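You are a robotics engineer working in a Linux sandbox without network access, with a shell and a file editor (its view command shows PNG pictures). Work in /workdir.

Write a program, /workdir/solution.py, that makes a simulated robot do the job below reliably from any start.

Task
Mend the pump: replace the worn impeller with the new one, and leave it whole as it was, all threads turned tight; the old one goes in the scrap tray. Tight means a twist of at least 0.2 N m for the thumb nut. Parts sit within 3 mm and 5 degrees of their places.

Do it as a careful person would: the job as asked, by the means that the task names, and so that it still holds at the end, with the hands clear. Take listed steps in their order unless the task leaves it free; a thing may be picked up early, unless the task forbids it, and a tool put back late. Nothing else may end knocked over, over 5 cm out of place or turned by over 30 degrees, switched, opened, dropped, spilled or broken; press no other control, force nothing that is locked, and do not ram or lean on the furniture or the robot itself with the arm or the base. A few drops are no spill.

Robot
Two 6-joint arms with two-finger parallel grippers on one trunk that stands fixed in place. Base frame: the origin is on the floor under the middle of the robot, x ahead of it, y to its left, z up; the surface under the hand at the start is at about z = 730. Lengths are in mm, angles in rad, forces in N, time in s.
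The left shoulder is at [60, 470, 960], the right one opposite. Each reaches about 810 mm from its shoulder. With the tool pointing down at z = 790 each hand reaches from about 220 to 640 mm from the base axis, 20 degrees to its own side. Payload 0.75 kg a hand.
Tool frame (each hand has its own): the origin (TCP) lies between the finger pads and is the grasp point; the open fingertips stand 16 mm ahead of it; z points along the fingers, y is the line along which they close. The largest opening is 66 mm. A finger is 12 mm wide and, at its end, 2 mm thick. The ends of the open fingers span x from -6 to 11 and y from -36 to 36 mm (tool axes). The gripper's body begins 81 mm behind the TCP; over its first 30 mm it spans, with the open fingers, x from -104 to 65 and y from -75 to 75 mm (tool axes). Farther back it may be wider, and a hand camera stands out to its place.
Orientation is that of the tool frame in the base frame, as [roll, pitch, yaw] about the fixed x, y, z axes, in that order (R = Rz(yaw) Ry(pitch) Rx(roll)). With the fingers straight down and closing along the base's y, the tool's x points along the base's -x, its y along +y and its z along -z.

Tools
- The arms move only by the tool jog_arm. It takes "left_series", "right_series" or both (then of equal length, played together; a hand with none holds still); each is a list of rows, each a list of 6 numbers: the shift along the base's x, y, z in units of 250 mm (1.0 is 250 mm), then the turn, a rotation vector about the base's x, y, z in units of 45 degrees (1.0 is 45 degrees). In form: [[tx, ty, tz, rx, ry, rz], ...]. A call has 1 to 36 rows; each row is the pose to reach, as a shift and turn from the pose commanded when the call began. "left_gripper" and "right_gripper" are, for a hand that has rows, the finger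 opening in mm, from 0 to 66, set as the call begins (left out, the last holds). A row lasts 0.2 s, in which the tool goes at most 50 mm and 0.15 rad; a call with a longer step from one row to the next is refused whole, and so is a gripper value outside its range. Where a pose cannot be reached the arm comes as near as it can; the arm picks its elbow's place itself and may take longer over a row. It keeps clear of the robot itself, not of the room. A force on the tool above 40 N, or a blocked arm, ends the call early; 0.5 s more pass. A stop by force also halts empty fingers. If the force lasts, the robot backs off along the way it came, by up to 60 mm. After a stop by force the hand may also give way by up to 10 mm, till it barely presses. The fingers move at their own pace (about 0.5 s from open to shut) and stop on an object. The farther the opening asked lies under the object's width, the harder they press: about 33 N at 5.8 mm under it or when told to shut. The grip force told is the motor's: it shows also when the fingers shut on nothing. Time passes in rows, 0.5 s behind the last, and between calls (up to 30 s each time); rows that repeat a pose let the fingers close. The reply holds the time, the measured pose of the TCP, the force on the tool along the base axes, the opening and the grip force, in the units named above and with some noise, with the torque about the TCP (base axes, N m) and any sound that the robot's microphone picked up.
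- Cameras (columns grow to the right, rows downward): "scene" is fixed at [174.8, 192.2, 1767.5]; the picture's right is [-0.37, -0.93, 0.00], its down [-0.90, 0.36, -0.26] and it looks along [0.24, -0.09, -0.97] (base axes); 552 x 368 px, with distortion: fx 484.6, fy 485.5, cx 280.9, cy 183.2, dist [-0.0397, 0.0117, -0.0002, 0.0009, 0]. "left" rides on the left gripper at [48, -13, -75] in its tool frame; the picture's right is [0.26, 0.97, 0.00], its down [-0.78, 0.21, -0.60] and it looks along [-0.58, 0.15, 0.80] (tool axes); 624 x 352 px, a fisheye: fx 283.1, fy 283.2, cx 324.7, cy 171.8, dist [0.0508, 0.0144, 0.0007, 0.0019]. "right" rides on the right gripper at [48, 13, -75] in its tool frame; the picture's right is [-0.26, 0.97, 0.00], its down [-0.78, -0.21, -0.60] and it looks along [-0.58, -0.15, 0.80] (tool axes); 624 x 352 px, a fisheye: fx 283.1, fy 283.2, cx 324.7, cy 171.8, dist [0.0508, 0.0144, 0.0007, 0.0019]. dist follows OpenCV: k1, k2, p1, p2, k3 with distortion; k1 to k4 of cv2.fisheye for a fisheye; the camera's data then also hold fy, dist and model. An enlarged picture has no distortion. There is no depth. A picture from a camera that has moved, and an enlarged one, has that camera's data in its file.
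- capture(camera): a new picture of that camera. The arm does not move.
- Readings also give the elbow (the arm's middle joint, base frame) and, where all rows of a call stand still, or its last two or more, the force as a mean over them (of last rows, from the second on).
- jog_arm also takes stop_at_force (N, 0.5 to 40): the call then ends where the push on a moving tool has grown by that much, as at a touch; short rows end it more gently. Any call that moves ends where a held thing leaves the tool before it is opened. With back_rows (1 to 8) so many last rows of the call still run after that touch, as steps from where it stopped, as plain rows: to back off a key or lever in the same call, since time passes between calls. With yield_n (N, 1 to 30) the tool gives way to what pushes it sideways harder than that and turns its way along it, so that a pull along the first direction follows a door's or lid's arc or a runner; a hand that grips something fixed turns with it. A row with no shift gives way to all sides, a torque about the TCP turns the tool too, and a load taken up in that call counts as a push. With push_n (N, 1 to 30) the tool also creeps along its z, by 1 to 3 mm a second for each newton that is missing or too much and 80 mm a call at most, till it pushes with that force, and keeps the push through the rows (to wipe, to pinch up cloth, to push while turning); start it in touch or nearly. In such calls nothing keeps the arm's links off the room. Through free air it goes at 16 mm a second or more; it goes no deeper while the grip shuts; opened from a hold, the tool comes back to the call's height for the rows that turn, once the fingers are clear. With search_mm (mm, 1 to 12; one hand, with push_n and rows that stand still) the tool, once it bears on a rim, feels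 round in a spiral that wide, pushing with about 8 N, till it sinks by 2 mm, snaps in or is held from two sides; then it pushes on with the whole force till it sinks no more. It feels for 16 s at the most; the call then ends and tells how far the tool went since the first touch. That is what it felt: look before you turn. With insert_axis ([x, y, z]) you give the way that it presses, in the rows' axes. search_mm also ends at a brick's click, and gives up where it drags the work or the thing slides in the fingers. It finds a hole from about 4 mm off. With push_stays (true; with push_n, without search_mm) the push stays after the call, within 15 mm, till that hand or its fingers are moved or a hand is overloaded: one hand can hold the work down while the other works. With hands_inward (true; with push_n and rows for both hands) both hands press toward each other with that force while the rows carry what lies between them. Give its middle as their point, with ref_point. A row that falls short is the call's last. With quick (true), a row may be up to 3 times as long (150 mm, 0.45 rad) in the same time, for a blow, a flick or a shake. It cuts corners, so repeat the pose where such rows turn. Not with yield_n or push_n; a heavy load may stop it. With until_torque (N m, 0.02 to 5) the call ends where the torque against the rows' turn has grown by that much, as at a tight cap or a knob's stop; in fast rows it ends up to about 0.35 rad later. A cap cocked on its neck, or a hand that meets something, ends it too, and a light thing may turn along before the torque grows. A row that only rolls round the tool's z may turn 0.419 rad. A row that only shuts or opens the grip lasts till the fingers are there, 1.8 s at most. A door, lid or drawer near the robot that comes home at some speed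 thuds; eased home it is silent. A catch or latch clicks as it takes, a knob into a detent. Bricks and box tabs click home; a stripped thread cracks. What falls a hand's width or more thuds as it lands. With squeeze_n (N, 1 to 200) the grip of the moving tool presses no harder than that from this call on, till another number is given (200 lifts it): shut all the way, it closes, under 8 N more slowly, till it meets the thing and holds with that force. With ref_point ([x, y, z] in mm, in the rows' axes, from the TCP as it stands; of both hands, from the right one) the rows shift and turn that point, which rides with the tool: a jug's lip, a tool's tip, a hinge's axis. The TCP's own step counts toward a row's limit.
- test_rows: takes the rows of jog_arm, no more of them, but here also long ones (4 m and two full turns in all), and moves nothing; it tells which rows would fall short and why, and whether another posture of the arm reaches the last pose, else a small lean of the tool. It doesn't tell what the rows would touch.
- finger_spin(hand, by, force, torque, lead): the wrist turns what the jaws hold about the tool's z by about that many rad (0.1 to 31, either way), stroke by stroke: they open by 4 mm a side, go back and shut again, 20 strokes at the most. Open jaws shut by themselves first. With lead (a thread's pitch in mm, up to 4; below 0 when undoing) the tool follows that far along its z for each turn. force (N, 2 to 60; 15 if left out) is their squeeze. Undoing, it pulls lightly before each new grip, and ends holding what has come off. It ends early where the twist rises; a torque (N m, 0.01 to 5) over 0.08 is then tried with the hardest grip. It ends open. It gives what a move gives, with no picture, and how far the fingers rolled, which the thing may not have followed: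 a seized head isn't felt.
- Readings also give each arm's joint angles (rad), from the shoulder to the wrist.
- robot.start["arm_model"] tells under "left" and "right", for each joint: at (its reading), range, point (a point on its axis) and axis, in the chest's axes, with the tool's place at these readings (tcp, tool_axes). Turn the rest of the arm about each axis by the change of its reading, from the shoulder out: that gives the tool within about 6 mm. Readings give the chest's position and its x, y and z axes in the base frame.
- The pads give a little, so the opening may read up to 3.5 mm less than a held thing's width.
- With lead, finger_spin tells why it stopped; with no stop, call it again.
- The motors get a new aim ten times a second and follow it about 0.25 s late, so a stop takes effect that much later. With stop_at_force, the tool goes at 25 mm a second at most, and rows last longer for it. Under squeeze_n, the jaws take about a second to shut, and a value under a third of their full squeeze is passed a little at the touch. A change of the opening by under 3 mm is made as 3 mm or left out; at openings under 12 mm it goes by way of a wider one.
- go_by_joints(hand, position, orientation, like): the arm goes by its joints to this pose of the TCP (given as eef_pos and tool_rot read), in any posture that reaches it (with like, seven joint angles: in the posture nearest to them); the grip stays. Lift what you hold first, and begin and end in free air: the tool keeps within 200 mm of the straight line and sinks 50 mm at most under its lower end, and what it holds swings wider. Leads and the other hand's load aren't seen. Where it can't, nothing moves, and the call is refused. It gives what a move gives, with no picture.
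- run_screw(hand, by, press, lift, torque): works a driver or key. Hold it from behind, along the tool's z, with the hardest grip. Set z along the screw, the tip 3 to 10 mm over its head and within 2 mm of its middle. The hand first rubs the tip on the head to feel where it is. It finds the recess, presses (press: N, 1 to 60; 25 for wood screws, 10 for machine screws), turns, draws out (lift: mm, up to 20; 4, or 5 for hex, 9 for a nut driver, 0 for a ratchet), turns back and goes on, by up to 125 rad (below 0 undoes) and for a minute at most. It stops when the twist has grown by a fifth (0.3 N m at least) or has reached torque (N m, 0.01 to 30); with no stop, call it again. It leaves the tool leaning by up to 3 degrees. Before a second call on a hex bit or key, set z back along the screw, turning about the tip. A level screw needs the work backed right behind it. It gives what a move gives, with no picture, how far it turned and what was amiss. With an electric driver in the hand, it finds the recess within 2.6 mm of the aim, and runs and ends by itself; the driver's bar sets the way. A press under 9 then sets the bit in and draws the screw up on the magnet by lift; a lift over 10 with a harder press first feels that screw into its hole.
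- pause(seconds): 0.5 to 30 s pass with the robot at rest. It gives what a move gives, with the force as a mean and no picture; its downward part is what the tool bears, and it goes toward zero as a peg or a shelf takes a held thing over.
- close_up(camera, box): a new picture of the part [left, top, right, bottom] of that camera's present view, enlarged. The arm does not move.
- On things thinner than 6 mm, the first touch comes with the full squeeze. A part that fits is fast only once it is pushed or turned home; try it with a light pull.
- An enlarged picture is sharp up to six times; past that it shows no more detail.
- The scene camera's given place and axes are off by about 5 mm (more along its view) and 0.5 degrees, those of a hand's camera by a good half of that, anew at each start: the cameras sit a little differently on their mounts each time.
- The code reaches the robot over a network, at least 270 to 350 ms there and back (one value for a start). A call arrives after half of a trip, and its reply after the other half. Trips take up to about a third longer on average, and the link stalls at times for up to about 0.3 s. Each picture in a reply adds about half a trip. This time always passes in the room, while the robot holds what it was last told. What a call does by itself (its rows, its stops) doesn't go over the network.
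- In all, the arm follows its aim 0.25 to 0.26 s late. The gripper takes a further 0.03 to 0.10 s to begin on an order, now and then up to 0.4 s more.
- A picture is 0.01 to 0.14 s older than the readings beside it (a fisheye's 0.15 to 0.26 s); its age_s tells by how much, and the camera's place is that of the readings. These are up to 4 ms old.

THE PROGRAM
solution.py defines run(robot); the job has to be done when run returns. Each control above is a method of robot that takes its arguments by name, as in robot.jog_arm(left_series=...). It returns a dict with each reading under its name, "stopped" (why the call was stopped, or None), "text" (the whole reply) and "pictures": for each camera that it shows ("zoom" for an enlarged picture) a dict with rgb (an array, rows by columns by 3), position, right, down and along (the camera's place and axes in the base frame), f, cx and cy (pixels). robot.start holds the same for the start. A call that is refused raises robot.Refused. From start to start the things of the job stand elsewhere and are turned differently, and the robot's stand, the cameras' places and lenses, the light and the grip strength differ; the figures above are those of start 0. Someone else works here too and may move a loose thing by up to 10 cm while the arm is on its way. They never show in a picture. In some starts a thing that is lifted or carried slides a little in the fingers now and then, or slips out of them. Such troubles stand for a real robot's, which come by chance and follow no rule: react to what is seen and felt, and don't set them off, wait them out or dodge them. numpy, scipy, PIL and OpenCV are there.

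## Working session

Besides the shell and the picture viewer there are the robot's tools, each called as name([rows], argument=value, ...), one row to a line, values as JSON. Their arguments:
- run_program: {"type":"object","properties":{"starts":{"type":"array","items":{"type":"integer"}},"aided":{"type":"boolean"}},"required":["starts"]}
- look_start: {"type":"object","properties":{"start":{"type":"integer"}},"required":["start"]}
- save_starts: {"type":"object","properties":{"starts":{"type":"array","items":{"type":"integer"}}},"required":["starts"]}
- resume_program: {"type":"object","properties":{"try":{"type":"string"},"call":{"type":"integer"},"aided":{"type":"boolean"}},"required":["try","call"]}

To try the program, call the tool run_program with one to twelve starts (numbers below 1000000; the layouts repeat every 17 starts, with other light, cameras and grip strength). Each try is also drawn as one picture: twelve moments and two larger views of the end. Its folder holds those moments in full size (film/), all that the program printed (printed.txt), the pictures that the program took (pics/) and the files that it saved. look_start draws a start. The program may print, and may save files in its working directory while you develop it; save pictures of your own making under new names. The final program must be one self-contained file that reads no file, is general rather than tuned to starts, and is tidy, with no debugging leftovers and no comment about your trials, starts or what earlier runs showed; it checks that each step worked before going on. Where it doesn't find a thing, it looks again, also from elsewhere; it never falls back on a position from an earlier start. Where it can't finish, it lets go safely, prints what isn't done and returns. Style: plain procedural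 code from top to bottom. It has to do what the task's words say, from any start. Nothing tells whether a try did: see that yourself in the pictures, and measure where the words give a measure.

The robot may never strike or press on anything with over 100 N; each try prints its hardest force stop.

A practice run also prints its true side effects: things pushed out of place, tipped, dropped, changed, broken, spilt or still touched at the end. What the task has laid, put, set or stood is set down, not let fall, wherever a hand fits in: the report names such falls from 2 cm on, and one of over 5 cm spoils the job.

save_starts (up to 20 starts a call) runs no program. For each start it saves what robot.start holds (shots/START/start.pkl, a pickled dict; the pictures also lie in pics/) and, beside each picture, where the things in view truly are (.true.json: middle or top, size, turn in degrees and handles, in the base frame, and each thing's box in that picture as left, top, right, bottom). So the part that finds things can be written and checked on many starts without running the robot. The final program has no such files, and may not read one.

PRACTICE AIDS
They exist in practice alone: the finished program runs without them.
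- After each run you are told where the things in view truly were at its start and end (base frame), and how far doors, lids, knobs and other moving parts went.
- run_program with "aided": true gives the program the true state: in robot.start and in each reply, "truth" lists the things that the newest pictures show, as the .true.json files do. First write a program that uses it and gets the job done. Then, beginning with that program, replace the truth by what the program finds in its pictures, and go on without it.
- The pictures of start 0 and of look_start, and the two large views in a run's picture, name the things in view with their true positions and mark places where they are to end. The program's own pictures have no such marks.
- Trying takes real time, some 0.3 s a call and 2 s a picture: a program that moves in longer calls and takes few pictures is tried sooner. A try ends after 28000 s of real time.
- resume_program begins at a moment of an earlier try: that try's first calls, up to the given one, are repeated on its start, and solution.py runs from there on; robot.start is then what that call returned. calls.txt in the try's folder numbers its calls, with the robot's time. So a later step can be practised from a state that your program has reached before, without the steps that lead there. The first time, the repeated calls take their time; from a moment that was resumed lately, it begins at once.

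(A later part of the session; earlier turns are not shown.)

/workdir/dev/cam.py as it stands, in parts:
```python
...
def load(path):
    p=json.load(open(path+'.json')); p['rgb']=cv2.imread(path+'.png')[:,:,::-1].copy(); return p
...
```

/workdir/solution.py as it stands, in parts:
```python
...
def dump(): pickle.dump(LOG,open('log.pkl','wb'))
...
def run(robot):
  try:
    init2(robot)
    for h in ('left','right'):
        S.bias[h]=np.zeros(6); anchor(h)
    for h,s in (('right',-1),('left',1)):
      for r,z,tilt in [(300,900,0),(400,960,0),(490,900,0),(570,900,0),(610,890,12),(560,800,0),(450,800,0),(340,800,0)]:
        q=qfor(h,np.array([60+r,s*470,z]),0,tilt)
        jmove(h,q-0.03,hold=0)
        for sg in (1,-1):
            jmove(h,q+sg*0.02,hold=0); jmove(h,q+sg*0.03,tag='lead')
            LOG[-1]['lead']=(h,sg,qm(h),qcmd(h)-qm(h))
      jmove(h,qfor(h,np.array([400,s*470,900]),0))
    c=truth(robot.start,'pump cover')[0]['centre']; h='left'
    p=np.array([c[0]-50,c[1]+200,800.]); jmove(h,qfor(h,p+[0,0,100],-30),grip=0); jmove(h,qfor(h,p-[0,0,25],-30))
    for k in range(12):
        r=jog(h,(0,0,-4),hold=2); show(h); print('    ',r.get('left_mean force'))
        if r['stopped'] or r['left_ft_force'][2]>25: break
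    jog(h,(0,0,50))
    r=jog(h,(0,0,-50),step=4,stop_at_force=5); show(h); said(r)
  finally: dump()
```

```bash
mkdir -p /workdir/src && cd /workdir/src && cat > p1_geometry.py <<'EOF'
"""Mends the coolant pump: opens it, swaps the impeller, and builds it up again.

Lengths are in mm and angles in rad. A pose is a 4 x 4 matrix. Things are found by fitting
the edges of simple solid models to the pictures; the same fits calibrate each arm.
"""
from types import SimpleNamespace as Record

import cv2
import numpy as np
from scipy.optimize import least_squares
from scipy.spatial import ConvexHull

UP = np.array([0.0, 0.0, 1.0])


# ---------------------------------------------------------------- poses

def rotation(vector):
    return cv2.Rodrigues(np.array(vector, float))[0]


def rotation_vector(matrix):
    skew = np.array([matrix[2, 1] - matrix[1, 2], matrix[0, 2] - matrix[2, 0], matrix[1, 0] - matrix[0, 1]]) / 2
    return skew if np.trace(matrix) > 2.9999 else cv2.Rodrigues(np.array(matrix))[0].ravel()


def make_pose(position=(0, 0, 0), axes=np.eye(3)):
    pose = np.eye(4)
    pose[:3, :3], pose[:3, 3] = axes, position
    return pose


def upright(position, heading=0.0):
    return make_pose(position, rotation(heading * UP))


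def heading_of(pose):
    return np.arctan2(pose[1, 0] - pose[0, 1], pose[0, 0] + pose[1, 1])


def inverse(pose):
    return make_pose(-pose[:3, 3] @ pose[:3, :3], pose[:3, :3].T)


def carried(pose, points):
    return np.asarray(points, float) @ pose[:3, :3].T + pose[:3, 3]


def nudged(pose, change):
    """The pose shifted by change[:3] and turned about its own origin by change[3:]."""
    return make_pose(pose[:3, 3] + change[:3], rotation(change[3:]) @ pose[:3, :3])


def raised(pose, height):
    return make_pose(pose[:3, 3] + height * UP, pose[:3, :3])


def difference(goal, pose):
    """The change that nudges pose into goal."""
    return np.r_[goal[:3, 3] - pose[:3, 3], rotation_vector(goal[:3, :3] @ pose[:3, :3].T)]


def length(vectors):
    return np.linalg.norm(vectors, axis=-1)


def unit(vectors):
    return vectors / (length(vectors)[..., None] + 1e-12)


def wrapped(angle):
    return (angle + np.pi) % (2 * np.pi) - np.pi


def circle(radius, count, first=0.0):
    angles = first + np.arange(count) * 2 * np.pi / count
    return radius * np.c_[np.cos(angles), np.sin(angles)]


EOF
cat > p2_solids.py <<'EOF'
# ---------------------------------------------------------------- solids and rays

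def tube(radius, low, high, colour, hole=0.0, at=(0, 0), edges=True):
    return Record(planes=None, radius=radius, low=low, high=high, hole=hole, at=np.array(at, float),
                  colour=colour, edges=edges)


def hull(points, colour=None):
    """A convex solid. One without a colour only hides what lies behind it."""
    planes = np.unique(ConvexHull(points).equations.round(5), axis=0)
    return Record(planes=planes, colour=colour, edges=False)


def box(x, y, z, colour=None, edges=True):
    solid = hull([(a, b, c) for a in x for b in y for c in z], colour)
    solid.corners = np.array([(x[0], y[0]), (x[1], y[0]), (x[1], y[1]), (x[0], y[1])], float)
    solid.low, solid.high, solid.edges = z[0], z[1], edges and colour is not None
    return solid


def first_hit(solid, eye, rays):
    """How far each ray goes till it meets the solid, and whether it meets a level face."""
    with np.errstate(all="ignore"):
        if solid.planes is not None:
            slope = rays @ solid.planes[:, :3].T
            reach = -(solid.planes[:, :3] @ eye + solid.planes[:, 3]) / slope
            entries = np.where(slope < 0, reach, -np.inf)
            enter, leave = entries.max(1), np.where(slope >= 0, reach, np.inf).min(1)
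            level = np.abs(solid.planes[entries.argmax(1), 2]) > 0.9
        else:
            offset = eye[:2] - solid.at
            square, along = (rays[:, :2] ** 2).sum(1), rays[:, :2] @ offset
            outer, inner = (np.sqrt(along ** 2 - square * (offset @ offset - radius ** 2))
                            for radius in (solid.radius, solid.hole))
            faces = np.array([solid.low - eye[2], solid.high - eye[2]])[:, None] / rays[:, 2]
            enter = np.maximum(faces.min(0), (-along - outer) / square)
            leave = np.minimum(faces.max(0), (-along + outer) / square)
            enter = np.where(np.abs(enter * square + along) < inner, (-along + inner) / square, enter)
            level = enter == faces.min(0)
        return np.where((enter < leave) & (enter > 0), enter, np.inf), level


def cast(things, eye, rays):
    """The distance and the expected colour along each ray; NaN where the colour is unknown."""
    nearest, colours = np.full(len(rays), np.inf), np.full((len(rays), 3), np.nan)
    for thing in things:
        local_eye, local_rays = carried(inverse(thing.pose), eye), rays @ thing.pose[:3, :3]
        for solid in thing.solids:
            distance, level = first_hit(solid, local_eye, local_rays)
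            closer = distance < nearest
            nearest[closer] = distance[closer]
            colours[closer] = np.outer(np.where(level[closer], 1.0, 0.6), solid.colour or [np.nan] * 3)
    return nearest, colours


def line_points(start, end, count):
    """Rows of a point on the line and the line's direction."""
    start, end = np.array(start, float), np.array(end, float)
    points = start + np.outer((np.arange(count) + 0.5) / count, end - start)
    return np.c_[points, np.tile(unit(end - start), (count, 1))]


def outline(solids, eye):
    """Rows of point and direction on all edges of the solids, and on their flanks as seen from the eye."""
    rows = []
    for solid in (solid for solid in solids if solid.edges):
        if solid.planes is not None:
            for start, end in zip(solid.corners, np.roll(solid.corners, -1, 0)):
                count = int(np.clip(length(end - start) / 3, 2, 30))
                rows += [line_points([*start, z], [*end, z], count) for z in (solid.low, solid.high)]
            continue
        rims = [(solid.radius, solid.high), (solid.hole, solid.high)]
        if solid.high - solid.low > 0.5:
            rims += [(solid.radius, solid.low), (solid.hole, solid.low)]
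        for radius, z in rims:
            if radius:
                ring = circle(1, 4 if radius < 2.5 else 20 if radius < 7 else 40 if radius < 22 else 72)
                level = np.ones(len(ring))
                rows.append(np.c_[solid.at + radius * ring, z * level, -ring[:, 1], ring[:, 0], 0 * level])
        view = eye[:2] - solid.at
        if length(view) > 1.05 * solid.radius and solid.high - solid.low > 5:
            for side in (1, -1):
                angle = np.arctan2(view[1], view[0]) + side * np.arccos(solid.radius / length(view))
                flank = solid.at + circle(solid.radius, 1, angle)[0]
                rows.append(line_points([*flank, solid.low], [*flank, solid.high], 6))
    return np.vstack(rows)


EOF
cat > p4_vision.py <<'EOF'
# ---------------------------------------------------------------- pictures

TONE_MIX = np.array([[0.33, 0.33, 0.33], [0.9, 0, -0.9], [-0.75, 1.5, -0.75]])


def tone(colours):
    """Brightness and two hues, on a scale on which differences hardly depend on the light."""
    return np.log(colours + 20.0) @ TONE_MIX.T


def given_pose(picture):
    left, _, right = np.linalg.svd(np.array([picture["right"], picture["down"], picture["along"]]).T)
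    return make_pose(picture["position"], left @ right)


def make_view(picture, pose, hiding=()):
    """A picture with its lens, the camera's pose and the things known to stand in the way."""
    grain = 1 if picture.get("model") else 2
    image = cv2.GaussianBlur(picture["rgb"].astype(np.float32), (0, 0), 0.7 * grain)
    return Record(image=image, grain=grain, pose=pose, hiding=list(hiding), model=picture.get("model"),
                  focal=np.array([picture["f"], picture.get("fy", picture["f"])]),
                  middle=np.array([picture["cx"], picture["cy"]]), lens=np.array(picture.get("dist", [0.0] * 5)))


def project(view, points):
    local = carried(inverse(view.pose), points)
    if view.model == "fisheye":
        angle = np.arctan2(length(local[..., :2]), local[..., 2])
        flat = unit(local[..., :2]) * (angle * np.polyval([*view.lens[::-1], 1], angle ** 2))[..., None]
    else:
        flat = local[..., :2] / np.maximum(local[..., 2:], 1.0)
        square = np.minimum((flat ** 2).sum(-1, keepdims=True), 1.0)
        flat = flat * (1 + square * (view.lens[0] + square * view.lens[1]))
    return flat * view.focal + view.middle


def in_picture(view, pixels, margin=4):
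    return ((pixels > margin) & (pixels < np.array(view.image.shape[1::-1]) - 1 - margin)).all(-1)


def sample(image, pixels):
    return cv2.remap(image, pixels.astype(np.float32), None, cv2.INTER_LINEAR, borderMode=cv2.BORDER_REPLICATE)


def visible_edges(view, thing, others):
    """The thing's edge points that should show, each with its normal in the picture and its step in tone."""
    eye = view.pose[:3, 3]
    rows = outline(thing.solids, carried(inverse(thing.pose), eye))
    points, directions = carried(thing.pose, rows[:, :3]), rows[:, 3:] @ thing.pose[:3, :3].T
    pixels = project(view, points)
    normals = unit(project(view, points + 0.1 * directions) - pixels) @ [[0, -1], [1, 0]]
    aside = unit(np.cross(points - eye, directions))
    aside *= np.sign(((project(view, points + 0.1 * aside) - pixels) * normals).sum(1))[:, None]
    aside *= (1.5 * view.grain / view.focal[0] * length(points - eye))[:, None]
    rays = unit(np.vstack([points, points - aside, points + aside]) - eye)
    distance, colours = cast([thing, *others, *view.hiding], eye, rays)
    _, before, after = np.split(tone(colours), 3)
    keep = (in_picture(view, pixels) & (distance[:len(points)] > length(points - eye) - 3)
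            & (length(after - before) > 0.3) & (length(np.cross(unit(points - eye), directions)) > 0.2))
    return Record(points=rows[keep, :3], normals=normals[keep], steps=(after - before)[keep])


def likeness(seen, expected):
    """From 0 to 1: how well steps in tone agree with the expected ones."""
    along = np.clip((seen * unit(expected)).sum(-1), 0, None)
    return np.tanh(along ** 2 / (length(seen) + 1e-6) / (0.5 * length(expected)))


def match_edges(view, pixels, edges, reach):
    """For each edge point the likeliest edge in the picture along its normal, and the trust in it."""
    offsets = np.arange(-reach - 2, reach + 2.01, 0.5)
    profile = sample(view.image, pixels[:, None] + view.grain * offsets[:, None] * edges.normals[:, None])
    tones = tone(profile)
    slope = length(profile[:, 4:-2] - profile[:, 2:-4])
    before, here, after = slope[:, :-2], slope[:, 1:-1], slope[:, 2:]
    offsets = offsets[4:-4]
    score = (likeness(tones[:, 7:-1] - tones[:, 1:-7], edges.steps[:, None])
             * ((here >= before) & (here > after)) * np.exp(-0.5 * (offsets / reach) ** 2))
    fine = offsets + 0.25 * np.clip((before - after) / np.minimum(before - 2 * here + after, -1e-6), -1, 1)
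    best = np.arange(len(pixels)), score.argmax(1)
    return pixels + view.grain * fine[best][:, None] * edges.normals, np.where(score[best] > 0.15, score[best], 0)


def best_shift(view, pixels, edges, reach):
    """The shift of the whole outline in the picture at which it fits best."""
    span = view.grain * np.arange(-reach, reach + 0.01, 1.5)
    shifts = np.stack(np.meshgrid(span, span), -1).reshape(-1, 2)
    few = slice(None, None, len(pixels) // 300 + 1)
    before, after = (tone(sample(view.image, (pixels + side * view.grain * edges.normals)[few, None] + shifts))
                     for side in (-2, 2))
    return shifts[likeness(after - before, edges.steps[few, None]).mean(0).argmax()]


def fit(view, thing, others, spread, reach=12, find_edges=visible_edges):
    """Fits the thing's pose to the view; spread says how far each of its six numbers may be off.

    Gives the pose, its covariance, and the count and share of the expected edge points that were found.
    """
    change, prior = np.zeros(6), np.diag(np.array(spread, float) ** -2)
    trial = Record(solids=thing.solids, pose=thing.pose)
    for stage, window in enumerate((6, 4, 2.5, 2) if reach else (3, 2)):
        edges = find_edges(view, trial, others)
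        if len(edges.points) < 12:
            return Record(pose=thing.pose, share=0.0, count=0)
        pixels = project(view, carried(trial.pose, edges.points))
        if reach and stage == 0:
            pixels += best_shift(view, pixels, edges, reach)
        targets, trust = match_edges(view, pixels, edges, window)

        def misses(guess):
            shown = project(view, carried(nudged(thing.pose, guess), edges.points))
            return ((shown - targets) * edges.normals).sum(1) / view.grain

        for step in range(8):
            miss = misses(change)
            slopes = np.array([(misses(change + probe) - miss) / probe.max()
                               for probe in np.diag([0.01] * 3 + [1e-4] * 3)])
            scale = max(0.5, 2 * (window + reach * (stage == 0)) * 0.55 ** step)
            weighted = slopes * trust / (1 + (miss / scale) ** 2) ** 2
            information = weighted @ slopes.T + prior
            change = change - np.linalg.solve(information, weighted @ miss + prior @ change)
        trial.pose = nudged(thing.pose, change)
    found = (trust > 0) & (np.abs(misses(change)) < 1)
    return Record(pose=trial.pose, covariance=np.linalg.inv(information), share=found.mean(), count=found.sum())


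def look_alikes(view, thing, ground, radius, headings):
    """Poses within radius of the thing's own where the view has its colours, the likeliest first."""
    eye, centre = view.pose[:3, 3], thing.pose[:3, 3]
    cell, half = thing.radius / 14, 19
    tile = min(radius, 0.2 * length(eye - centre))
    span = half + int(tile / cell) + 1
    steps = np.arange(-span, span + 1) * cell
    grid = np.stack([*np.meshgrid(steps, steps), np.full((len(steps),) * 2, thing.face)], -1)
    inner = slice(span - half, span + half + 1)
    image = cv2.GaussianBlur(view.image, (0, 0), 0.4 * cell * view.focal[0] / length(eye - centre))
    count = int(np.ceil((radius - tile) / (2 * tile)))
    found = []
    for index in np.ndindex(2 * count + 1, 2 * count + 1):
        middle = centre + 2 * tile * np.array([index[0] - count, index[1] - count, 0])
        pixels, rays = project(view, middle + grid), unit(middle + grid - eye)
        shown = in_picture(view, pixels, 0)
        shown &= np.isinf(cast(view.hiding, eye, rays.reshape(-1, 3))[0]).reshape(shown.shape)
        if shown.sum() < 600:
            continue
        real = tone(sample(image, pixels)).astype(np.float32)
        real[~shown] = np.median(real[shown], 0)
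        for heading in headings:
            trial = Record(solids=thing.solids, pose=upright(middle, heading))
            model = tone(cast([trial, ground], eye, rays[inner, inner].reshape(-1, 3))[1])
            model = np.nan_to_num(model - np.nanmean(model, 0)).astype(np.float32)
            model = cv2.GaussianBlur(model.reshape(2 * half + 1, -1, 3), (0, 0), 0.7)
            contrast = cv2.matchTemplate(real, model, cv2.TM_CCOEFF) / ((model ** 2).sum() + 1e-6)
            score = cv2.matchTemplate(real, model, cv2.TM_CCOEFF_NORMED) * np.clip(2 * contrast, 0, 1)
            row, column = np.unravel_index(score.argmax(), score.shape)
            found.append((score.max(), upright(middle + [steps[column + half], steps[row + half], 0], heading)))
    return [pose for score, pose in sorted(found, key=lambda item: -item[0]) if score > 0.3]


EOF
cat > p5_arms.py <<'EOF'
# ---------------------------------------------------------------- arms

JOINTS = [0, 1, 3, 4, 5, 6]
ROLL_LIMIT = 2.9
WRIST_TO_TCP = 200.0
FULL_REACH = 600.0


def read_pose(reply, side):
    roll, pitch, yaw = reply[side + "_tool_rot"]
    return make_pose(reply[side + "_eef_pos"], rotation([0, 0, yaw]) @ rotation([0, pitch, 0]) @ rotation([roll, 0, 0]))


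def make_arm(robot, side):
    """An arm's model and state. offsets, shift and mount are what calibration finds."""
    model, sign = robot.start["arm_model"][side], 1 if side == "left" else -1
    chest = np.array(robot.start["chest position"])
    left, _, right = np.linalg.svd(np.array(model["tool_axes"]).T)
    tool, camera = read_pose(robot.start, side), given_pose(robot.start["pictures"][side])
    mount = make_pose([48.2, -12.7 * sign, -74.6], tool[:3, :3].T @ camera[:3, :3])
    arm = Record(robot=robot, side=side, sign=sign, zero=np.array(model["at"])[JOINTS],
                 points=np.array(model["point"])[JOINTS] + chest, axes=unit(np.array(model["axis"])[JOINTS]),
                 home=make_pose(model["tcp"] + chest, left @ right), given_mount=mount, mount=mount,
                 camera_shift=camera[:3, 3] - (tool @ mount)[:3, 3], offsets=np.zeros(6), shift=np.zeros(3),
                 trim=np.zeros(6), held=None, grasp=None)
    take_readings(arm, robot.start)
    arm.aim = arm.joints
    return arm


def forward(arm, joints):
    """The tool's pose at these joint angles, and its change with each of them."""
    pose, axes, points = np.eye(4), [], []
    for axis, point, angle in zip(arm.axes, arm.points, joints - arm.zero):
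        axes.append(pose[:3, :3] @ axis)
        points.append(carried(pose, point))
        turn = rotation(axis * angle)
        pose = pose @ make_pose(point - turn @ point, turn)
    pose = pose @ arm.home
    return pose, np.c_[np.cross(axes, pose[:3, 3] - points), axes].T


def backward(arm, pose, joints):
    """The joint angles near the given ones that bring the tool nearest to the pose."""
    weights = np.array([1, 1, 1, 200, 200, 200])
    for _ in range(40):
        reached, slopes = forward(arm, joints)
        slopes = slopes * weights[:, None]
        step = np.linalg.solve(slopes.T @ slopes + np.eye(6), slopes.T @ (difference(pose, reached) * weights))
        joints = joints + step * min(1.0, 0.3 / (np.abs(step).max() + 1e-12))
        if np.abs(step).max() < 1e-5:
            break
    return joints


def tool_pose(arm, joints=None):
    """Where the tool truly is at these joint readings, or at the present ones."""
    return make_pose(arm.shift) @ forward(arm, (arm.joints if joints is None else joints) + arm.offsets)[0]


def bearing(arm, position):
    away = position - arm.points[1] - arm.shift
    return np.arctan2(away[1], away[0])


def joints_for(arm, pose, near=None):
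    """The joint readings at which the tool truly has the pose."""
    if near is None:
        outward = bearing(arm, pose[:3, 3])
        roll = wrapped(np.arctan2(-pose[1, 0], -pose[0, 0]) - outward)
        near = np.array([-arm.sign * outward, 0.4, 1.2, 0, 1.5, arm.sign * roll])
    return backward(arm, make_pose(-arm.shift) @ pose, near + arm.offsets) - arm.offsets


def hand_pose(arm, position, heading, lean=0.0):
    """The tool pointing down, with the camera looking along heading, leant outward as far as reach needs."""
    outward = bearing(arm, position)
    pivot = np.array([np.sin(outward), -np.cos(outward), 0])
    while lean < 0.6 and length(position - arm.shift - arm.points[1]
                                + WRIST_TO_TCP * rotation(lean * pivot) @ UP) > FULL_REACH:
        lean += 0.005
    return make_pose(position, rotation(lean * pivot) @ rotation(heading * UP) @ np.diag([-1.0, 1, -1]))


def take_readings(arm, reply):
    side = arm.side
    arm.joints = backward(arm, read_pose(reply, side), np.array(reply[side + "_joint angles"])[JOINTS])
    arm.force, arm.torque = np.array(reply[side + "_ft_force"]), np.array(reply[side + "_torque"])
    arm.width, arm.squeeze = reply[side + "_grip_width"], reply[side + "_grip_force"]
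    if arm.held:
        arm.held.pose = tool_pose(arm) @ arm.grasp


def lead(arm, joints, way=0.0):
    """How far the aim has to lie from the joints to bear their sag and to move them the given way."""
    reach = length((forward(arm, joints)[0][:3, 3] - arm.points[1])[:2])
    sag = np.array([0, -0.051 * reach, -6.5, 0, 0, 0])
    friction = np.array([2.3, 8 + 0.027 * reach, 5.5, 2.3, 4.5, 2.5])
    return arm.trim + (sag + way * friction) / 1000


def anchor(arm):
    """Sets the robot's aim to a known pose, at which the arm stays where it is."""
    arm.aim = arm.joints + lead(arm, arm.joints)
    pose = forward(arm, arm.aim)[0]
    angles = [np.arctan2(pose[2, 1], pose[2, 2]), -np.arcsin(pose[2, 0]), np.arctan2(pose[1, 0], pose[0, 0])]
    take_readings(arm, arm.robot.go_by_joints(hand=arm.side, position=pose[:3, 3].tolist(),
                                              orientation=[float(angle) for angle in angles]))


def play(arm, aims, opening=None, **limits):
    """Sends joint aims as the rows of one call. Tells whether it ran to its end."""
    start, rows, turn = forward(arm, arm.aim)[0], [], np.zeros(3)
    for aim in aims:
        change = difference(forward(arm, aim)[0], start)
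        turn = min((change[3:], change[3:] - 2 * np.pi * unit(change[3:])), key=lambda way: length(way - turn))
        rows.append([*(change[:3] / 250).tolist(), *(turn / (np.pi / 4)).tolist()])
    if opening is not None:
        limits[arm.side + "_gripper"] = float(np.clip(opening, 0, 66))
    reply = arm.robot.jog_arm(**{arm.side + "_series": rows}, **limits)
    take_readings(arm, reply)
    arm.aim = arm.joints if reply["stopped"] else aims[-1]
    return not reply["stopped"]


def follow(arm, path, opening=None):
    """Moves through joint readings, leading each joint by its sag and friction. Tells which way each last went."""
    aims, passed, way = [], arm.joints, np.zeros(6)
    for joints in path:
        moving = np.abs(joints - passed) > 0.0004
        way, passed = np.where(moving, np.sign(joints - passed), way), np.where(moving, joints, passed)
        aims.append(joints + lead(arm, joints, way))
    aims += [aims[-1], passed + lead(arm, passed)]
    rows = [arm.aim]
    for aim in aims:
        step = difference(forward(arm, aim)[0], forward(arm, rows[-1])[0])
        rows += list(np.linspace(rows[-1], aim, 2 + int(max(length(step[:3]) / 48, length(step[3:]) / 0.145)))[1:])
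    for first in range(1, len(rows), 30):
        if not play(arm, rows[first:first + 30], opening):
            raise RuntimeError("the %s arm was stopped on its way" % arm.side)
    return way


def straight_path(arm, goal, step):
    """Joint readings that take the tool along a straight line to the goal, easing off at the end."""
    start, end = tool_pose(arm)[:3, 3], joints_for(arm, goal)
    turned = np.abs(end - arm.joints)
    rows = max(length(goal[:3, 3] - start) / step, (turned[0] + turned[3] + turned[5]) / 0.13, turned.max() / 0.1)
    rows = int(np.ceil(rows + 1e-6))
    shares = np.arange(1, rows + 1) / rows
    if rows > 1 and step > 10:
        shares = np.r_[0.4 / rows, shares[:-1], 1 - 0.3 / rows, 1]
    path = []
    for share in shares:
        joints = arm.joints + share * (end - arm.joints)
        pose = make_pose(start + share * (goal[:3, 3] - start), tool_pose(arm, joints)[:3, :3])
        path.append(joints_for(arm, pose, joints))
    return path


def move(arm, goal, step=35.0, opening=None, free=True):
    """Moves the tool straight to the goal by step mm a row. In free air what it misses by trims the aim."""
    path = straight_path(arm, goal, step)
    way = follow(arm, path, opening)
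    if free:
        arm.trim += 0.7 * np.abs(way) * np.clip(path[-1] - arm.joints, -0.01, 0.01)


def settle(arm, goal, tolerance=0.4):
    """Brings the tool exactly to a goal close by, sparing the shoulder, whose friction is the largest."""
    weights, costs = np.array([1, 1, 0.6, 60, 60, 60]), np.diag([5.0, 200, 20, 5, 5, 5])
    for _ in range(5):
        miss = difference(goal, tool_pose(arm))
        if length(miss[:2]) < tolerance and abs(miss[2]) < 2 * tolerance and length(miss[3:]) < 0.012:
            return
        slopes = forward(arm, arm.joints + arm.offsets)[1] * weights[:, None]
        step = np.linalg.solve(slopes.T @ slopes + costs ** 2, slopes.T @ (miss * weights))
        if abs(step[1]) < 0.0015:
            slopes[:, 1] = 0
            step = np.linalg.solve(slopes.T @ slopes + costs ** 2, slopes.T @ (miss * weights))
        target = arm.joints + step
        way = follow(arm, [target])
        arm.trim += 0.5 * np.abs(way) * np.clip(target - arm.joints, -0.004, 0.004)


def set_fingers(arm, opening, rows=3):
    return play(arm, [arm.aim] * rows, opening)


def roll(arm, end, opening, pause):
    """Sets the fingers, waits pause rows for them, and turns the last joint alone to the angle end."""
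    goal = np.r_[arm.aim[:5], end]
    rows = int(abs(end - arm.aim[5]) / 0.41) + 1
    return play(arm, [arm.aim] * pause + list(np.linspace(arm.aim, goal, rows + 1)[1:]), opening)


EOF
cd /workdir; python3 - <<'EOF'
import pickle
d=pickle.load(open('shots/0/start.pkl','rb'))
print([k for k in d]); print({k:(v if k!='rgb' else v.shape) for k,v in d['pictures']['scene'].items()})
print({k:(v if k!='rgb' else v.shape) for k,v in d['pictures']['left'].items()})
print(d['arm_model']['left']); print(d['arm_model']['right'])
import json; print(json.load(open('runs/002_start0/pics/004_zoom.json')))
EOF
```

```text
['stopped', 'text', 't', 'left_eef_pos', 'left_tool_rot', 'left_ft_force', 'left_torque', 'left_grip_width', 'left_grip_force', 'left_joint angles', 'left_elbow', 'right_eef_pos', 'right_tool_rot', 'right_ft_force', 'right_torque', 'right_grip_width', 'right_grip_force', 'right_joint angles', 'right_elbow', 'chest position', 'chest axes', 'pictures', 'arm_model']
{'position': array([ 174.8,  192.2, 1767.5]), 'right': array([-0.368 , -0.9298,  0.    ]), 'down': array([-0.8987,  0.3557, -0.2565]), 'along': array([ 0.2385, -0.0944, -0.9666]), 'f': 484.6, 'cx': 280.9, 'cy': 183.2, 'fy': 485.5, 'dist': array([-0.0397,  0.0117, -0.0002,  0.0009,  0.    ]), 'model': 'radial', 'age_s': 0.046, 'rgb': (368, 552, 3)}
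{'position': array([ 313.7,  357.3, 1188.6]), 'right': array([-0.253 ,  0.9675,  0.004 ]), 'down': array([0.7814, 0.2019, 0.5905]), 'along': array([ 0.5705,  0.1525, -0.807 ]), 'f': 283.1, 'cx': 324.7, 'cy': 171.8, 'fy': 283.2, 'dist': array([0.0508, 0.0144, 0.0007, 0.0019]), 'model': 'fisheye', 'age_s': 0.236, 'rgb': (352, 624, 3)}
{'at': [0.31817, -0.1227, 0.0, 1.53013, 0.0007, 1.74481, 0.31556], 'range': [[-3.05433, 3.05433], [-1.81514, 1.22173], [0.0, 0.0], [0.03491, 3.10669], [-3.05433, 3.05433], [-1.8326, 2.19911], [-3.05433, 3.05433]], 'point': [[60.0, 470.0, -48.0], [60.0, 470.0, 0.0], [60.0, 470.0, 0.0], [81.2, 463.0, 305.0], [268.7, 401.3, 337.6], [362.4, 370.4, 353.9], [361.3, 370.7, 249.1]], 'axis': [[0.0, 0.0, -1.0], [0.3128, 0.9498, 0.0], [0.0, 0.0, 0.0], [0.3128, 0.9498, 0.0], [-0.9372, 0.3086, -0.1628], [0.3129, 0.9498, -0.0006], [0.0102, -0.0027, 0.9999]], 'slides': [False, False, False, False, False, False, False], 'tcp': [360.4, 371.0, 154.1], 'tool_axes': [[-1.0, 0.0019, 0.0094], [0.002, 1.0, 0.0027], [-0.0094, 0.0027, -1.0]]}
{'at': [0.98506, 0.74281, 0.0, 0.52901, 0.0007, 1.88513, 0.98297], 'range': [[-3.05433, 3.05433], [-1.81514, 1.22173], [0.0, 0.0], [0.03491, 3.10669], [-3.05433, 3.05433], [-1.8326, 2.19911], [-3.05433, 3.05433]], 'point': [[60.0, -470.0, -48.1], [60.0, -470.0, 0.0], [60.0, -470.0, 0.0], [196.4, -264.4, 180.7], [302.1, -105.1, 239.6], [354.9, -25.5, 269.1], [354.0, -26.8, 164.4]], 'axis': [[0.0, 0.0, 1.0], [-0.8333, 0.5528, 0.0], [0.0, 0.0, 0.0], [-0.8333, 0.5528, 0.0], [0.5283, 0.7963, 0.2947], [-0.8334, 0.5526, 0.0007], [-0.009, -0.0123, -0.9999]], 'slides': [False, False, False, False, False, False, False], 'tcp': [353.2, -27.9, 69.4], 'tool_axes': [[-1.0, -0.0014, 0.0082], [-0.0015, 0.9999, -0.0122], [-0.0082, -0.0123, -0.9999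]]}
{'position': [174.8, 192.2, 1767.5], 'right': [-0.368, -0.9298, 0.0], 'down': [-0.8987, 0.3557, -0.2565], 'along': [0.2385, -0.0944, -0.9666], 'f': 2193.9, 'cx': 964.2, 'cy': 428.5, 'age_s': 0.073}
```

```bash
cd /workdir/src && cat > p3_things.py <<'EOF'
# ---------------------------------------------------------------- the things of the job

WOOD, GREEN, BRASS, GREY = (205, 175, 125), (45, 85, 68), (205, 155, 45), (180, 178, 180)
DARK, STEEL, MESH, RED = (55, 53, 55), (215, 215, 215), (150, 148, 142), (165, 40, 38)
BOARD_TOP = 742.0
STUD_SPACING = 66.0


def make_thing(name, solids, radius, face, seat=None):
    """A thing's origin is the middle of its foot; face is the height of what shows most from above."""
    return Record(name=name, solids=solids, radius=radius, face=face, pose=None,
                  seat=None if seat is None else make_pose(seat), seated=seat is not None)


def make_pump():
    solids = [box((-59.6, 59.6), (-79.5, 79.5), (0, 9), GREEN), tube(50, 9, 76, GREEN, edges=False),
              tube(55.6, 75, 99, GREEN, 48), box((-68, -30), (-27, 27), (18, 62)), box((30, 82), (-44, -16), (74, 102))]
    for side in (1, -1):
        solids += [box((-12, 12), (side * 50, side * 78), (84, 99), GREEN, False),
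                   tube(3, 99, 120, STEEL, at=(0, side * STUD_SPACING))]
        for end in (1, -1):
            solids += [tube(4.7, 9, 12.5, STEEL, at=(end * 48, side * 68)),
                       box((end * 43, end * 68), (side * 80.5, side * 88), (0, 12)),
                       box((end * 60.5, end * 68), (side * 62, side * 88), (0, 12))]
    return make_thing("pump", solids, 75, 110)


def make_cover():
    solids = [tube(55.7, 1, 6.5, GREY), box((-12, 12), (50, 78), (1, 6)), box((-12, 12), (-78, -50), (1, 6))]
    return make_thing("cover", solids, 62, 6, (0, 0, 98))


def make_strainer():
    solids = [tube(26.9, 4, 33.3, DARK), tube(25.6, 4, 34.6, DARK, edges=False),
              box((-10.7, 10.7), (-72, 72), (0.5, 4.8), DARK)]
    for spot in [(0, 0), *circle(7, 6, np.radians(30)), *circle(13.5, 12), *circle(20, 18, np.radians(10))]:
        solids.append(tube(2.04, 34.6, 34.7, MESH, at=spot))
    return make_thing("strainer", solids, 58, 20, (0, 0, 104))


def make_nut(side):
    solids = [tube(13, 7, 16, BRASS, 3.05), tube(7, 0, 7, BRASS, edges=False)]
    return make_thing("thumb nut", solids, 15, 16, (0, side * STUD_SPACING, 108))


def make_fingers(width):
    solids = []
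    for side in (1, -1):
        corners = [(-4, -1, 18), (11, -1, 18), (-4, 4, 18), (11, 4, 18), (-32, 4, -70), (28, 4, -70),
                   (-32, 36, -50), (28, 36, -50), (-32, 50, -80), (40, 50, -80), (40, 50, -45)]
        solids.append(hull([(x, side * (width / 2 + y), z) for x, y, z in corners]))
    return make_thing("fingers", solids, 0, 0)


def finger_edges(view, fingers, others):
    """The outline of the wide open fingers, which stand dark against what is behind them."""
    lines = [((9.1, 35.86, 14), (17.1, 53.06, -26), 14), ((-1.8, 33.15, 14), (-17.25, 37.45, -29), 14),
             ((7.15, 33, 16), (0.45, 33, 16), 8)]
    rows = np.vstack([line_points(np.multiply(start, side), np.multiply(end, side), count)
                      for side in ((1, 1, 1), (1, -1, 1)) for start, end, count in lines])
    inside = np.c_[np.full(len(rows), 3), 37 * np.sign(rows[:, 1]), np.zeros(len(rows))]
    pixels, ahead, inside = (project(view, carried(fingers.pose, points))
                             for points in (rows[:, :3], rows[:, :3] + 0.1 * rows[:, 3:], inside))
    normals = unit(ahead - pixels) @ [[0, -1], [1, 0]]
    normals *= np.sign(((pixels - inside) * normals).sum(1))[:, None]
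    return Record(points=rows[:, :3], normals=normals, steps=np.tile([1.0, 0, 0], (len(rows), 1)))


def shifted_solid(solid, offset):
    moved = Record(**vars(solid))
    moved.low, moved.high = solid.low + offset[2], solid.high + offset[2]
    if solid.planes is None:
        moved.at = solid.at + offset[:2]
    else:
        moved.corners = solid.corners + offset[:2]
        moved.planes = np.c_[solid.planes[:, :3], solid.planes[:, 3] - solid.planes[:, :3] @ offset]
    return moved


def make_bench():
    """All things of the job, as they are before it."""
    ground = make_thing("board", [box((-2000, 2000), (-2000, 2000), (-12, 0), WOOD, False)], 0, 0)
    ground.pose = upright(BOARD_TOP * UP)
    bench = Record(ground=ground, pump=make_pump(), cover=make_cover(), strainer=make_strainer(),
                   nuts=[make_nut(1), make_nut(-1)])
    bench.parts = [bench.cover, bench.strainer, *bench.nuts]
    return bench


def assembly(bench):
    """The pump with the parts that now sit on it, as one thing."""
    solids = bench.pump.solids + [shifted_solid(solid, part.seat[:3, 3])
                                  for part in bench.parts if part.seated for solid in part.solids]
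    return Record(**{**vars(bench.pump), "solids": solids})


def put_pump(bench, pose):
    bench.pump.pose = pose
    for part in bench.parts:
        if part.seated:
            part.pose = pose @ part.seat


EOF
cat > p6_looking.py <<'EOF'
# ---------------------------------------------------------------- looking and calibrating

FREE = (40, 40, 40, 0.2, 0.2, 0.2)
STANDING = (20, 20, 1.5, 0.002, 0.002, 0.1)


def hand_view(arm, picture):
    """The view of a picture of the arm's camera; its given place also tells the joints' newest readings."""
    tool = make_pose(-arm.camera_shift) @ given_pose(picture) @ inverse(arm.given_mount)
    arm.joints = backward(arm, tool, arm.joints)
    fingers = make_fingers(arm.width)
    fingers.pose = tool_pose(arm)
    return make_view(picture, fingers.pose @ arm.mount, [fingers])


def look(arm):
    return hand_view(arm, arm.robot.capture(camera=arm.side)["pictures"][arm.side])


def scene_view(picture):
    return make_view(picture, given_pose(picture))


def best_fit(view, thing, others, poses, spread, enough=0.8):
    """The best of the fits that begin at these poses."""
    best = Record(share=0.0, count=0)
    for pose in poses:
        result = fit(view, Record(solids=thing.solids, pose=pose), others, spread)
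        if result.share > best.share:
            best = result
        if best.share > enough:
            break
    return best


def find_pump(robot, bench, view):
    """Looks for the pump all over the table, first coarsely and then in an enlarged picture."""
    whole = assembly(bench)
    whole.pose = upright([430, 0, BOARD_TOP])
    for pose in look_alikes(view, whole, bench.ground, 400, np.arange(8) * np.pi / 8)[:3]:
        middle = project(view, pose[:3, 3] + 70 * UP)
        corner = np.clip(middle - 75, 0, np.array(view.image.shape[1::-1]) - 150).astype(int).tolist()
        close = scene_view(robot.close_up(camera="scene", box=corner + [edge + 150 for edge in corner])["pictures"]["zoom"])
        poses = [nudged(pose, [0, 0, 0, 0, 0, turn]) for turn in (0, 0.13, -0.13)]
        result = best_fit(close, whole, [bench.ground], poses, (20, 20, 10, 0.01, 0.01, 0.2))
        if result.share > 0.5:
            heading = wrapped(2 * heading_of(result.pose)) / 2
            put_pump(bench, upright([*result.pose[:2, 3], BOARD_TOP], heading))
            return True
    return False


def solve_calibration(arm, bench, sightings, mount, mount_spread):
    """Finds the joints' offsets, the arm's shift and the camera's mount that explain the sightings of the pump."""
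    spread = np.r_[np.full(6, 0.05), np.full(3, 15.0), mount_spread]

    def misses(guess):
        arm.offsets, arm.shift, arm.mount = guess[:6], guess[6:9], nudged(mount, guess[9:])
        rows = [guess / spread]
        for joints, seen, covariance in sightings:
            noise = np.linalg.cholesky(covariance + np.diag([0.2] * 3 + [0.0015] * 3) ** 2)
            miss = difference(tool_pose(arm, joints) @ arm.mount @ seen, bench.pump.pose)
            rows.append(np.linalg.solve(noise, miss))
        return np.concatenate(rows)

    misses(least_squares(misses, np.zeros(15), x_scale=spread, loss="soft_l1", f_scale=2.0).x)


def sight_pump(view, bench):
    """Fits the pump to a view whose direction may still be off by several degrees."""
    whole, eye = assembly(bench), view.pose[:3, 3]
    result = fit(view, whole, [bench.ground], FREE)
    if result.share > 0.75:
        return result
    poses = []
    for pose in look_alikes(view, whole, bench.ground, 60, heading_of(whole.pose) + np.array([0, 0.08, -0.08]))[:4]:
        expected, seen = (unit(place[:3, 3] + whole.face * UP - eye) for place in (whole.pose, pose))
        swing = make_pose(eye, rotation(np.cross(expected, seen))) @ make_pose(-eye)
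        poses += [swing @ make_pose(whole.pose[:3, 3], pose[:3, :3]), pose]
    return best_fit(view, whole, [bench.ground], poses, FREE, 0.75)


def calibrate(arm, bench, stations, needed):
    """Looks at the pump from several poses, and at the fingers, to learn where the hand truly is."""
    sightings, brightest = [], 0
    for pose in stations:
        move(arm, pose, opening=66)
        view = look(arm)
        brightest = np.maximum(brightest, view.image)
        result = sight_pump(view, bench)
        if result.share > 0.55 and result.count > 100:
            sightings.append((arm.joints, inverse(view.pose) @ result.pose, result.covariance))
            solve_calibration(arm, bench, sightings, arm.given_mount, [2.5] * 3 + [0.005] * 3)
        if len(sightings) == needed:
            break
    view.image, view.pose = brightest, arm.given_mount
    fingers = fit(view, Record(solids=None, pose=np.eye(4)), [], [2.5] * 3 + [0.005] * 3, 14, finger_edges)
    if len(sightings) < 2 or fingers.share < 0.6:
        raise RuntimeError("the %s hand's camera could not be calibrated" % arm.side)
    solve_calibration(arm, bench, sightings, inverse(fingers.pose) @ arm.given_mount, [0.25] * 3 + [0.003] * 3)


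def stations_round(arm, bench, layout):
    """Hand poses from rows of distance from the pump toward the shoulder, height, turn and lean."""
    centre = bench.pump.pose[:3, 3]
    outward = bearing(arm, centre)
    return [hand_pose(arm, centre + [*circle(-back, 1, outward)[0], height], outward + turn, lean)
            for back, height, turn, lean in layout]


EOF
mkdir -p /workdir/dev2; cd /workdir; cat > dev2/wrap.py <<'EOF'


# ================================================================ DEV ONLY
import pickle, time, traceback, os
np.set_printoptions(precision=2, suppress=True, linewidth=170)
LOG = []
DEV = Record(n=0, t=0, truth={}, fits=0, draw=True, last=None)


class Proxy:
    def __init__(s, robot):
        s.r = robot; s.start = robot.start; s.Refused = robot.Refused
        s.note('start', {}, robot.start)
    def note(s, name, kw, r):
        DEV.t = r.get('t', DEV.t); DEV.last = r
        d = {k: v for k, v in r.items() if k not in ('pictures',)}
        d['pictures'] = {c: {k: v for k, v in p.items() if k != 'rgb'} for c, p in r.get('pictures', {}).items()}
        LOG.append(dict(n=DEV.n, name=name, kw=kw, r=d))
        if r.get('stopped'): say('STOP', r['stopped'])
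        if r.get('sound'): say('SOUND', r['sound'])
    def __getattr__(s, name):
        f = getattr(s.r, name)
        def g(**kw):
            r = f(**kw); DEV.n += 1; s.note(name, kw, r); return r
        return g


def say(*a):
    with open('dev.txt', 'a') as f: print('[%d %.0fs]' % (DEV.n, DEV.t), *a, file=f)


def truth(name, r=None):
    return [x for x in (r or DEV.last).get('truth', []) if x['name'] == name and 'centre' in x]


def p6(T):
    return '(%.1f %.1f %.1f | h %.1f tilt %.1f %.1f)' % (*T[:3, 3], np.degrees(heading_of(T) if T[2, 2] > 0 else np.arctan2(-T[1, 0], -T[0, 0])), *np.degrees(T[:2, 2]))


def overlay(view, thing, others, find_edges=visible_edges, k=2):
    im = cv2.resize(np.clip(view.image, 0, 255).astype(np.uint8), None, fx=k, fy=k, interpolation=cv2.INTER_CUBIC)
    e = find_edges(view, thing, others)
    if len(e.points):
        uv = project(view, carried(thing.pose, e.points)); tg, w = match_edges(view, uv, e, 2)
        for u, t, n, ww in zip(uv, tg, e.normals, w):
            good = ww > 0 and abs((t - u) @ n) < view.grain
            cv2.circle(im, tuple(np.round(((u + .5) * k - .5) * 16).astype(int).tolist()), 14, (0, 255, 0) if good else (255, 0, 0), -1, cv2.LINE_AA, 4)
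    return im[:, :, ::-1]


_fit = fit
def fit(view, thing, others, spread, reach=12, find_edges=visible_edges):
    r = _fit(view, thing, others, spread, reach, find_edges); DEV.fits += 1
    say('  fit', DEV.fits, getattr(thing, 'name', ''), 'share %.2f n %d' % (r.share, r.count), p6(r.pose), 'moved', difference(r.pose, thing.pose) * [1, 1, 1, 57.3, 57.3, 57.3])
    if DEV.draw:
        os.makedirs('fits', exist_ok=True)
        cv2.imwrite('fits/%03d.jpg' % DEV.fits, overlay(view, Record(solids=thing.solids, pose=r.pose), others, find_edges, 2 if view.grain == 1 else 1), [cv2.IMWRITE_JPEG_QUALITY, 90])
    return r


_move, _settle = move, settle
def move(arm, goal, *a, **k):
    r = _move(arm, goal, *a, **k)
    say('move', arm.side, p6(goal), 'miss', difference(goal, tool_pose(arm)) * [1, 1, 1, 57.3, 57.3, 57.3], 'F', arm.force, 'w', arm.width, arm.squeeze, 'trim', arm.trim * 1e3)
    return r
def settle(arm, goal, *a, **k):
    n = DEV.n; r = _settle(arm, goal, *a, **k)
    say('settle', DEV.n - n, 'miss', difference(goal, tool_pose(arm)) * [1, 1, 1, 57.3, 57.3, 57.3])
    return r


def checkpoint(tag, **state):
    arms = [v for v in state.values() if hasattr(v, 'robot')]
    keep = [a.robot for a in arms]
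    for a in arms: a.robot = None
    pickle.dump((DEV.n, state), open('state_%s.pkl' % tag, 'wb'))
    for a, r in zip(arms, keep): a.robot = r
    say('CHECKPOINT', tag, 'call', DEV.n)


def restore(path, robot):
    DEV.n, state = pickle.load(open(path, 'rb'))
    for v in state.values():
        if hasattr(v, 'robot'): v.robot = robot
    return Record(**state)


def dev_main(main):
    def run(robot):
        try: main(Proxy(robot))
        except Exception:
            say(traceback.format_exc()); print(traceback.format_exc()[-600:])
        finally: pickle.dump(LOG, open('log.pkl', 'wb'))
    return run
EOF
cat > dev2/mk.sh <<'EOF'
#!/bin/bash
cd /workdir; cat src/p*.py dev2/wrap.py "$@" > solution.py; python3 -c "import ast;ast.parse(open('/workdir/solution.py').read())"
EOF
chmod +x dev2/mk.sh
cat > dev2/x1.py <<'EOF'

def main(robot):
    bench = make_bench(); left, right = make_arm(robot, 'left'), make_arm(robot, 'right')
    ok = find_pump(robot, bench, scene_view(robot.start['pictures']['scene']))
    say('pump', ok, truth('pump cover', robot.start))
    if not ok:
        c = truth('pump cover', robot.start)[0]['centre']; put_pump(bench, upright([c[0], c[1], 742]))
    anchor(left); anchor(right)
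    calibrate(left, bench, stations_round(left, bench, [(90, 250, 0, 0.1), (40, 200, 1.4, 0), (40, 200, -1.4, 0), (140, 190, 0, 0.4), (50, 190, 0.5, 0), (60, 220, -0.5, 0)]), 4)
    say('calib', np.degrees(left.offsets), left.shift, difference(left.mount, left.given_mount) * [1, 1, 1, 57.3, 57.3, 57.3])
    checkpoint('cal', bench=bench, left=left, right=right)
    rng = np.random.default_rng(1)
    for nut in bench.nuts + bench.nuts:
        p = nut.pose[:3, 3] + [0, 0, 62]
        g = hand_pose(left, p, rng.uniform(-1.5, 0.2)); move(left, g, opening=34); settle(left, g)
        v = look(left); fit(v, assembly(bench), [bench.ground], FREE); fit(v, assembly(bench), [bench.ground], STANDING)
        fit(v, nut, [bench.ground, bench.pump, bench.cover, bench.strainer], STANDING)
    for k in range(4):
        p = bench.pump.pose[:3, 3] + [rng.uniform(-120, 80), rng.uniform(200, 330), 60]
        g = hand_pose(left, p, 0); move(left, raised(g, 130)); move(left, g); settle(left, g); move(left, raised(g, -25), step=8); settle(left, raised(g, -25)); move(left, raised(g, 130))
run = dev_main(main)
EOF
dev2/mk.sh dev2/x1.py
cat > dev2/t1.py <<'EOF'
import sys,pickle,time,json,glob; sys.path.insert(0,'/workdir')
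from solution import *
for s in range(17):
    d=pickle.load(open(f'/workdir/shots/{s}/start.pkl','rb')); b=make_bench(); v=scene_view(d['pictures']['scene'])
    tr=[t for t in json.load(open(glob.glob(f'/workdir/shots/{s}/pics/*scene.true.json')[0]))['things'] if t['name']=='pump cover']
    w=assembly(b); w.pose=upright([430,0,742]); t=time.time()
    P=look_alikes(v,w,b.ground,400,np.arange(8)*np.pi/8)
    print(s,tr[0]['centre'] if tr else None,len(P),[p6(p)[:26] for p in P[:3]],round(time.time()-t,1))
EOF
cd /tmp && python3 /workdir/dev2/t1.py
```

```text
0 [429.0, 230.0, 852.0] 9 ['(430.0 231.4 742.0 | h 0.0', '(430.0 219.6 742.0 | h 0.0', '(424.6 236.8 742.0 | h 22.'] 0.9
1 [429.0, 130.0, 852.0] 16 ['(435.4 133.9 742.0 | h 0.0', '(435.4 133.9 742.0 | h 157', '(435.4 133.9 742.0 | h 135'] 0.8
2 [529.0, 130.0, 852.0] 14 ['(521.1 133.9 742.0 | h 0.0', '(521.1 133.9 742.0 | h 22.', '(521.1 133.9 742.0 | h 157'] 1.0
3 [479.0, 130.0, 852.0] 8 ['(472.9 133.9 742.0 | h 0.0', '(472.9 139.3 742.0 | h 157', '(467.5 133.9 742.0 | h 22.'] 0.9
4 [429.0, 130.0, 852.0] 8 ['(430.0 117.9 742.0 | h 0.0', '(430.0 117.9 742.0 | h 157', '(430.0 117.9 742.0 | h 22.'] 0.8
5 [429.0, 130.0, 852.0] 8 ['(424.6 133.9 742.0 | h 0.0', '(419.3 139.3 742.0 | h 22.', '(900.8 -155.4 742.0 | h 0.'] 0.8
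6 [429.0, 130.0, 852.0] 17 ['(430.0 123.2 742.0 | h 0.0', '(430.0 117.9 742.0 | h 157', '(430.0 117.9 742.0 | h 135'] 0.8
7 [479.0, 80.0, 852.0] 4 ['(467.5 80.4 742.0 | h 0.0 ', '(788.2 -214.3 742.0 | h 15', '(467.5 80.4 742.0 | h 22.5'] 0.8
8 [429.0, 130.0, 852.0] 8 ['(424.6 133.9 742.0 | h 0.0', '(419.3 139.3 742.0 | h 22.', '(413.9 144.6 742.0 | h 45.'] 0.9
9 [379.0, 80.0, 852.0] 9 ['(376.4 85.7 742.0 | h 0.0 ', '(376.4 91.1 742.0 | h 22.5', '(376.4 91.1 742.0 | h 45.0'] 0.8
10 [479.0, 80.0, 852.0] 15 ['(472.9 69.6 742.0 | h 0.0 ', '(472.9 69.6 742.0 | h 157.', '(932.7 -278.6 742.0 | h 0.'] 0.9
11 [429.0, 130.0, 852.0] 9 ['(430.0 133.9 742.0 | h 0.0', '(424.6 123.2 742.0 | h 90.', '(430.0 128.6 742.0 | h 67.'] 0.8
12 [429.0, 180.0, 852.0] 15 ['(435.4 166.1 742.0 | h 0.0', '(435.4 160.7 742.0 | h 157', '(435.4 572.8 742.0 | h 0.0'] 0.8
13 [429.0, 130.0, 852.0] 9 ['(424.6 123.2 742.0 | h 0.0', '(424.6 128.6 742.0 | h 157', '(424.6 128.6 742.0 | h 135'] 0.9
14 [379.0, 80.0, 852.0] 12 ['(387.1 96.4 742.0 | h 0.0 ', '(387.1 101.8 742.0 | h 22.', '(387.1 101.8 742.0 | h 45.'] 0.8
15 [429.0, 130.0, 852.0] 20 ['(424.6 128.6 742.0 | h 0.0', '(413.9 128.6 742.0 | h 22.', '(413.9 123.2 742.0 | h 90.'] 0.8
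16 [429.0, 80.0, 852.0] 6 ['(430.0 80.4 742.0 | h 0.0 ', '(424.6 80.4 742.0 | h 157.', '(424.6 85.7 742.0 | h 22.5'] 0.8
```

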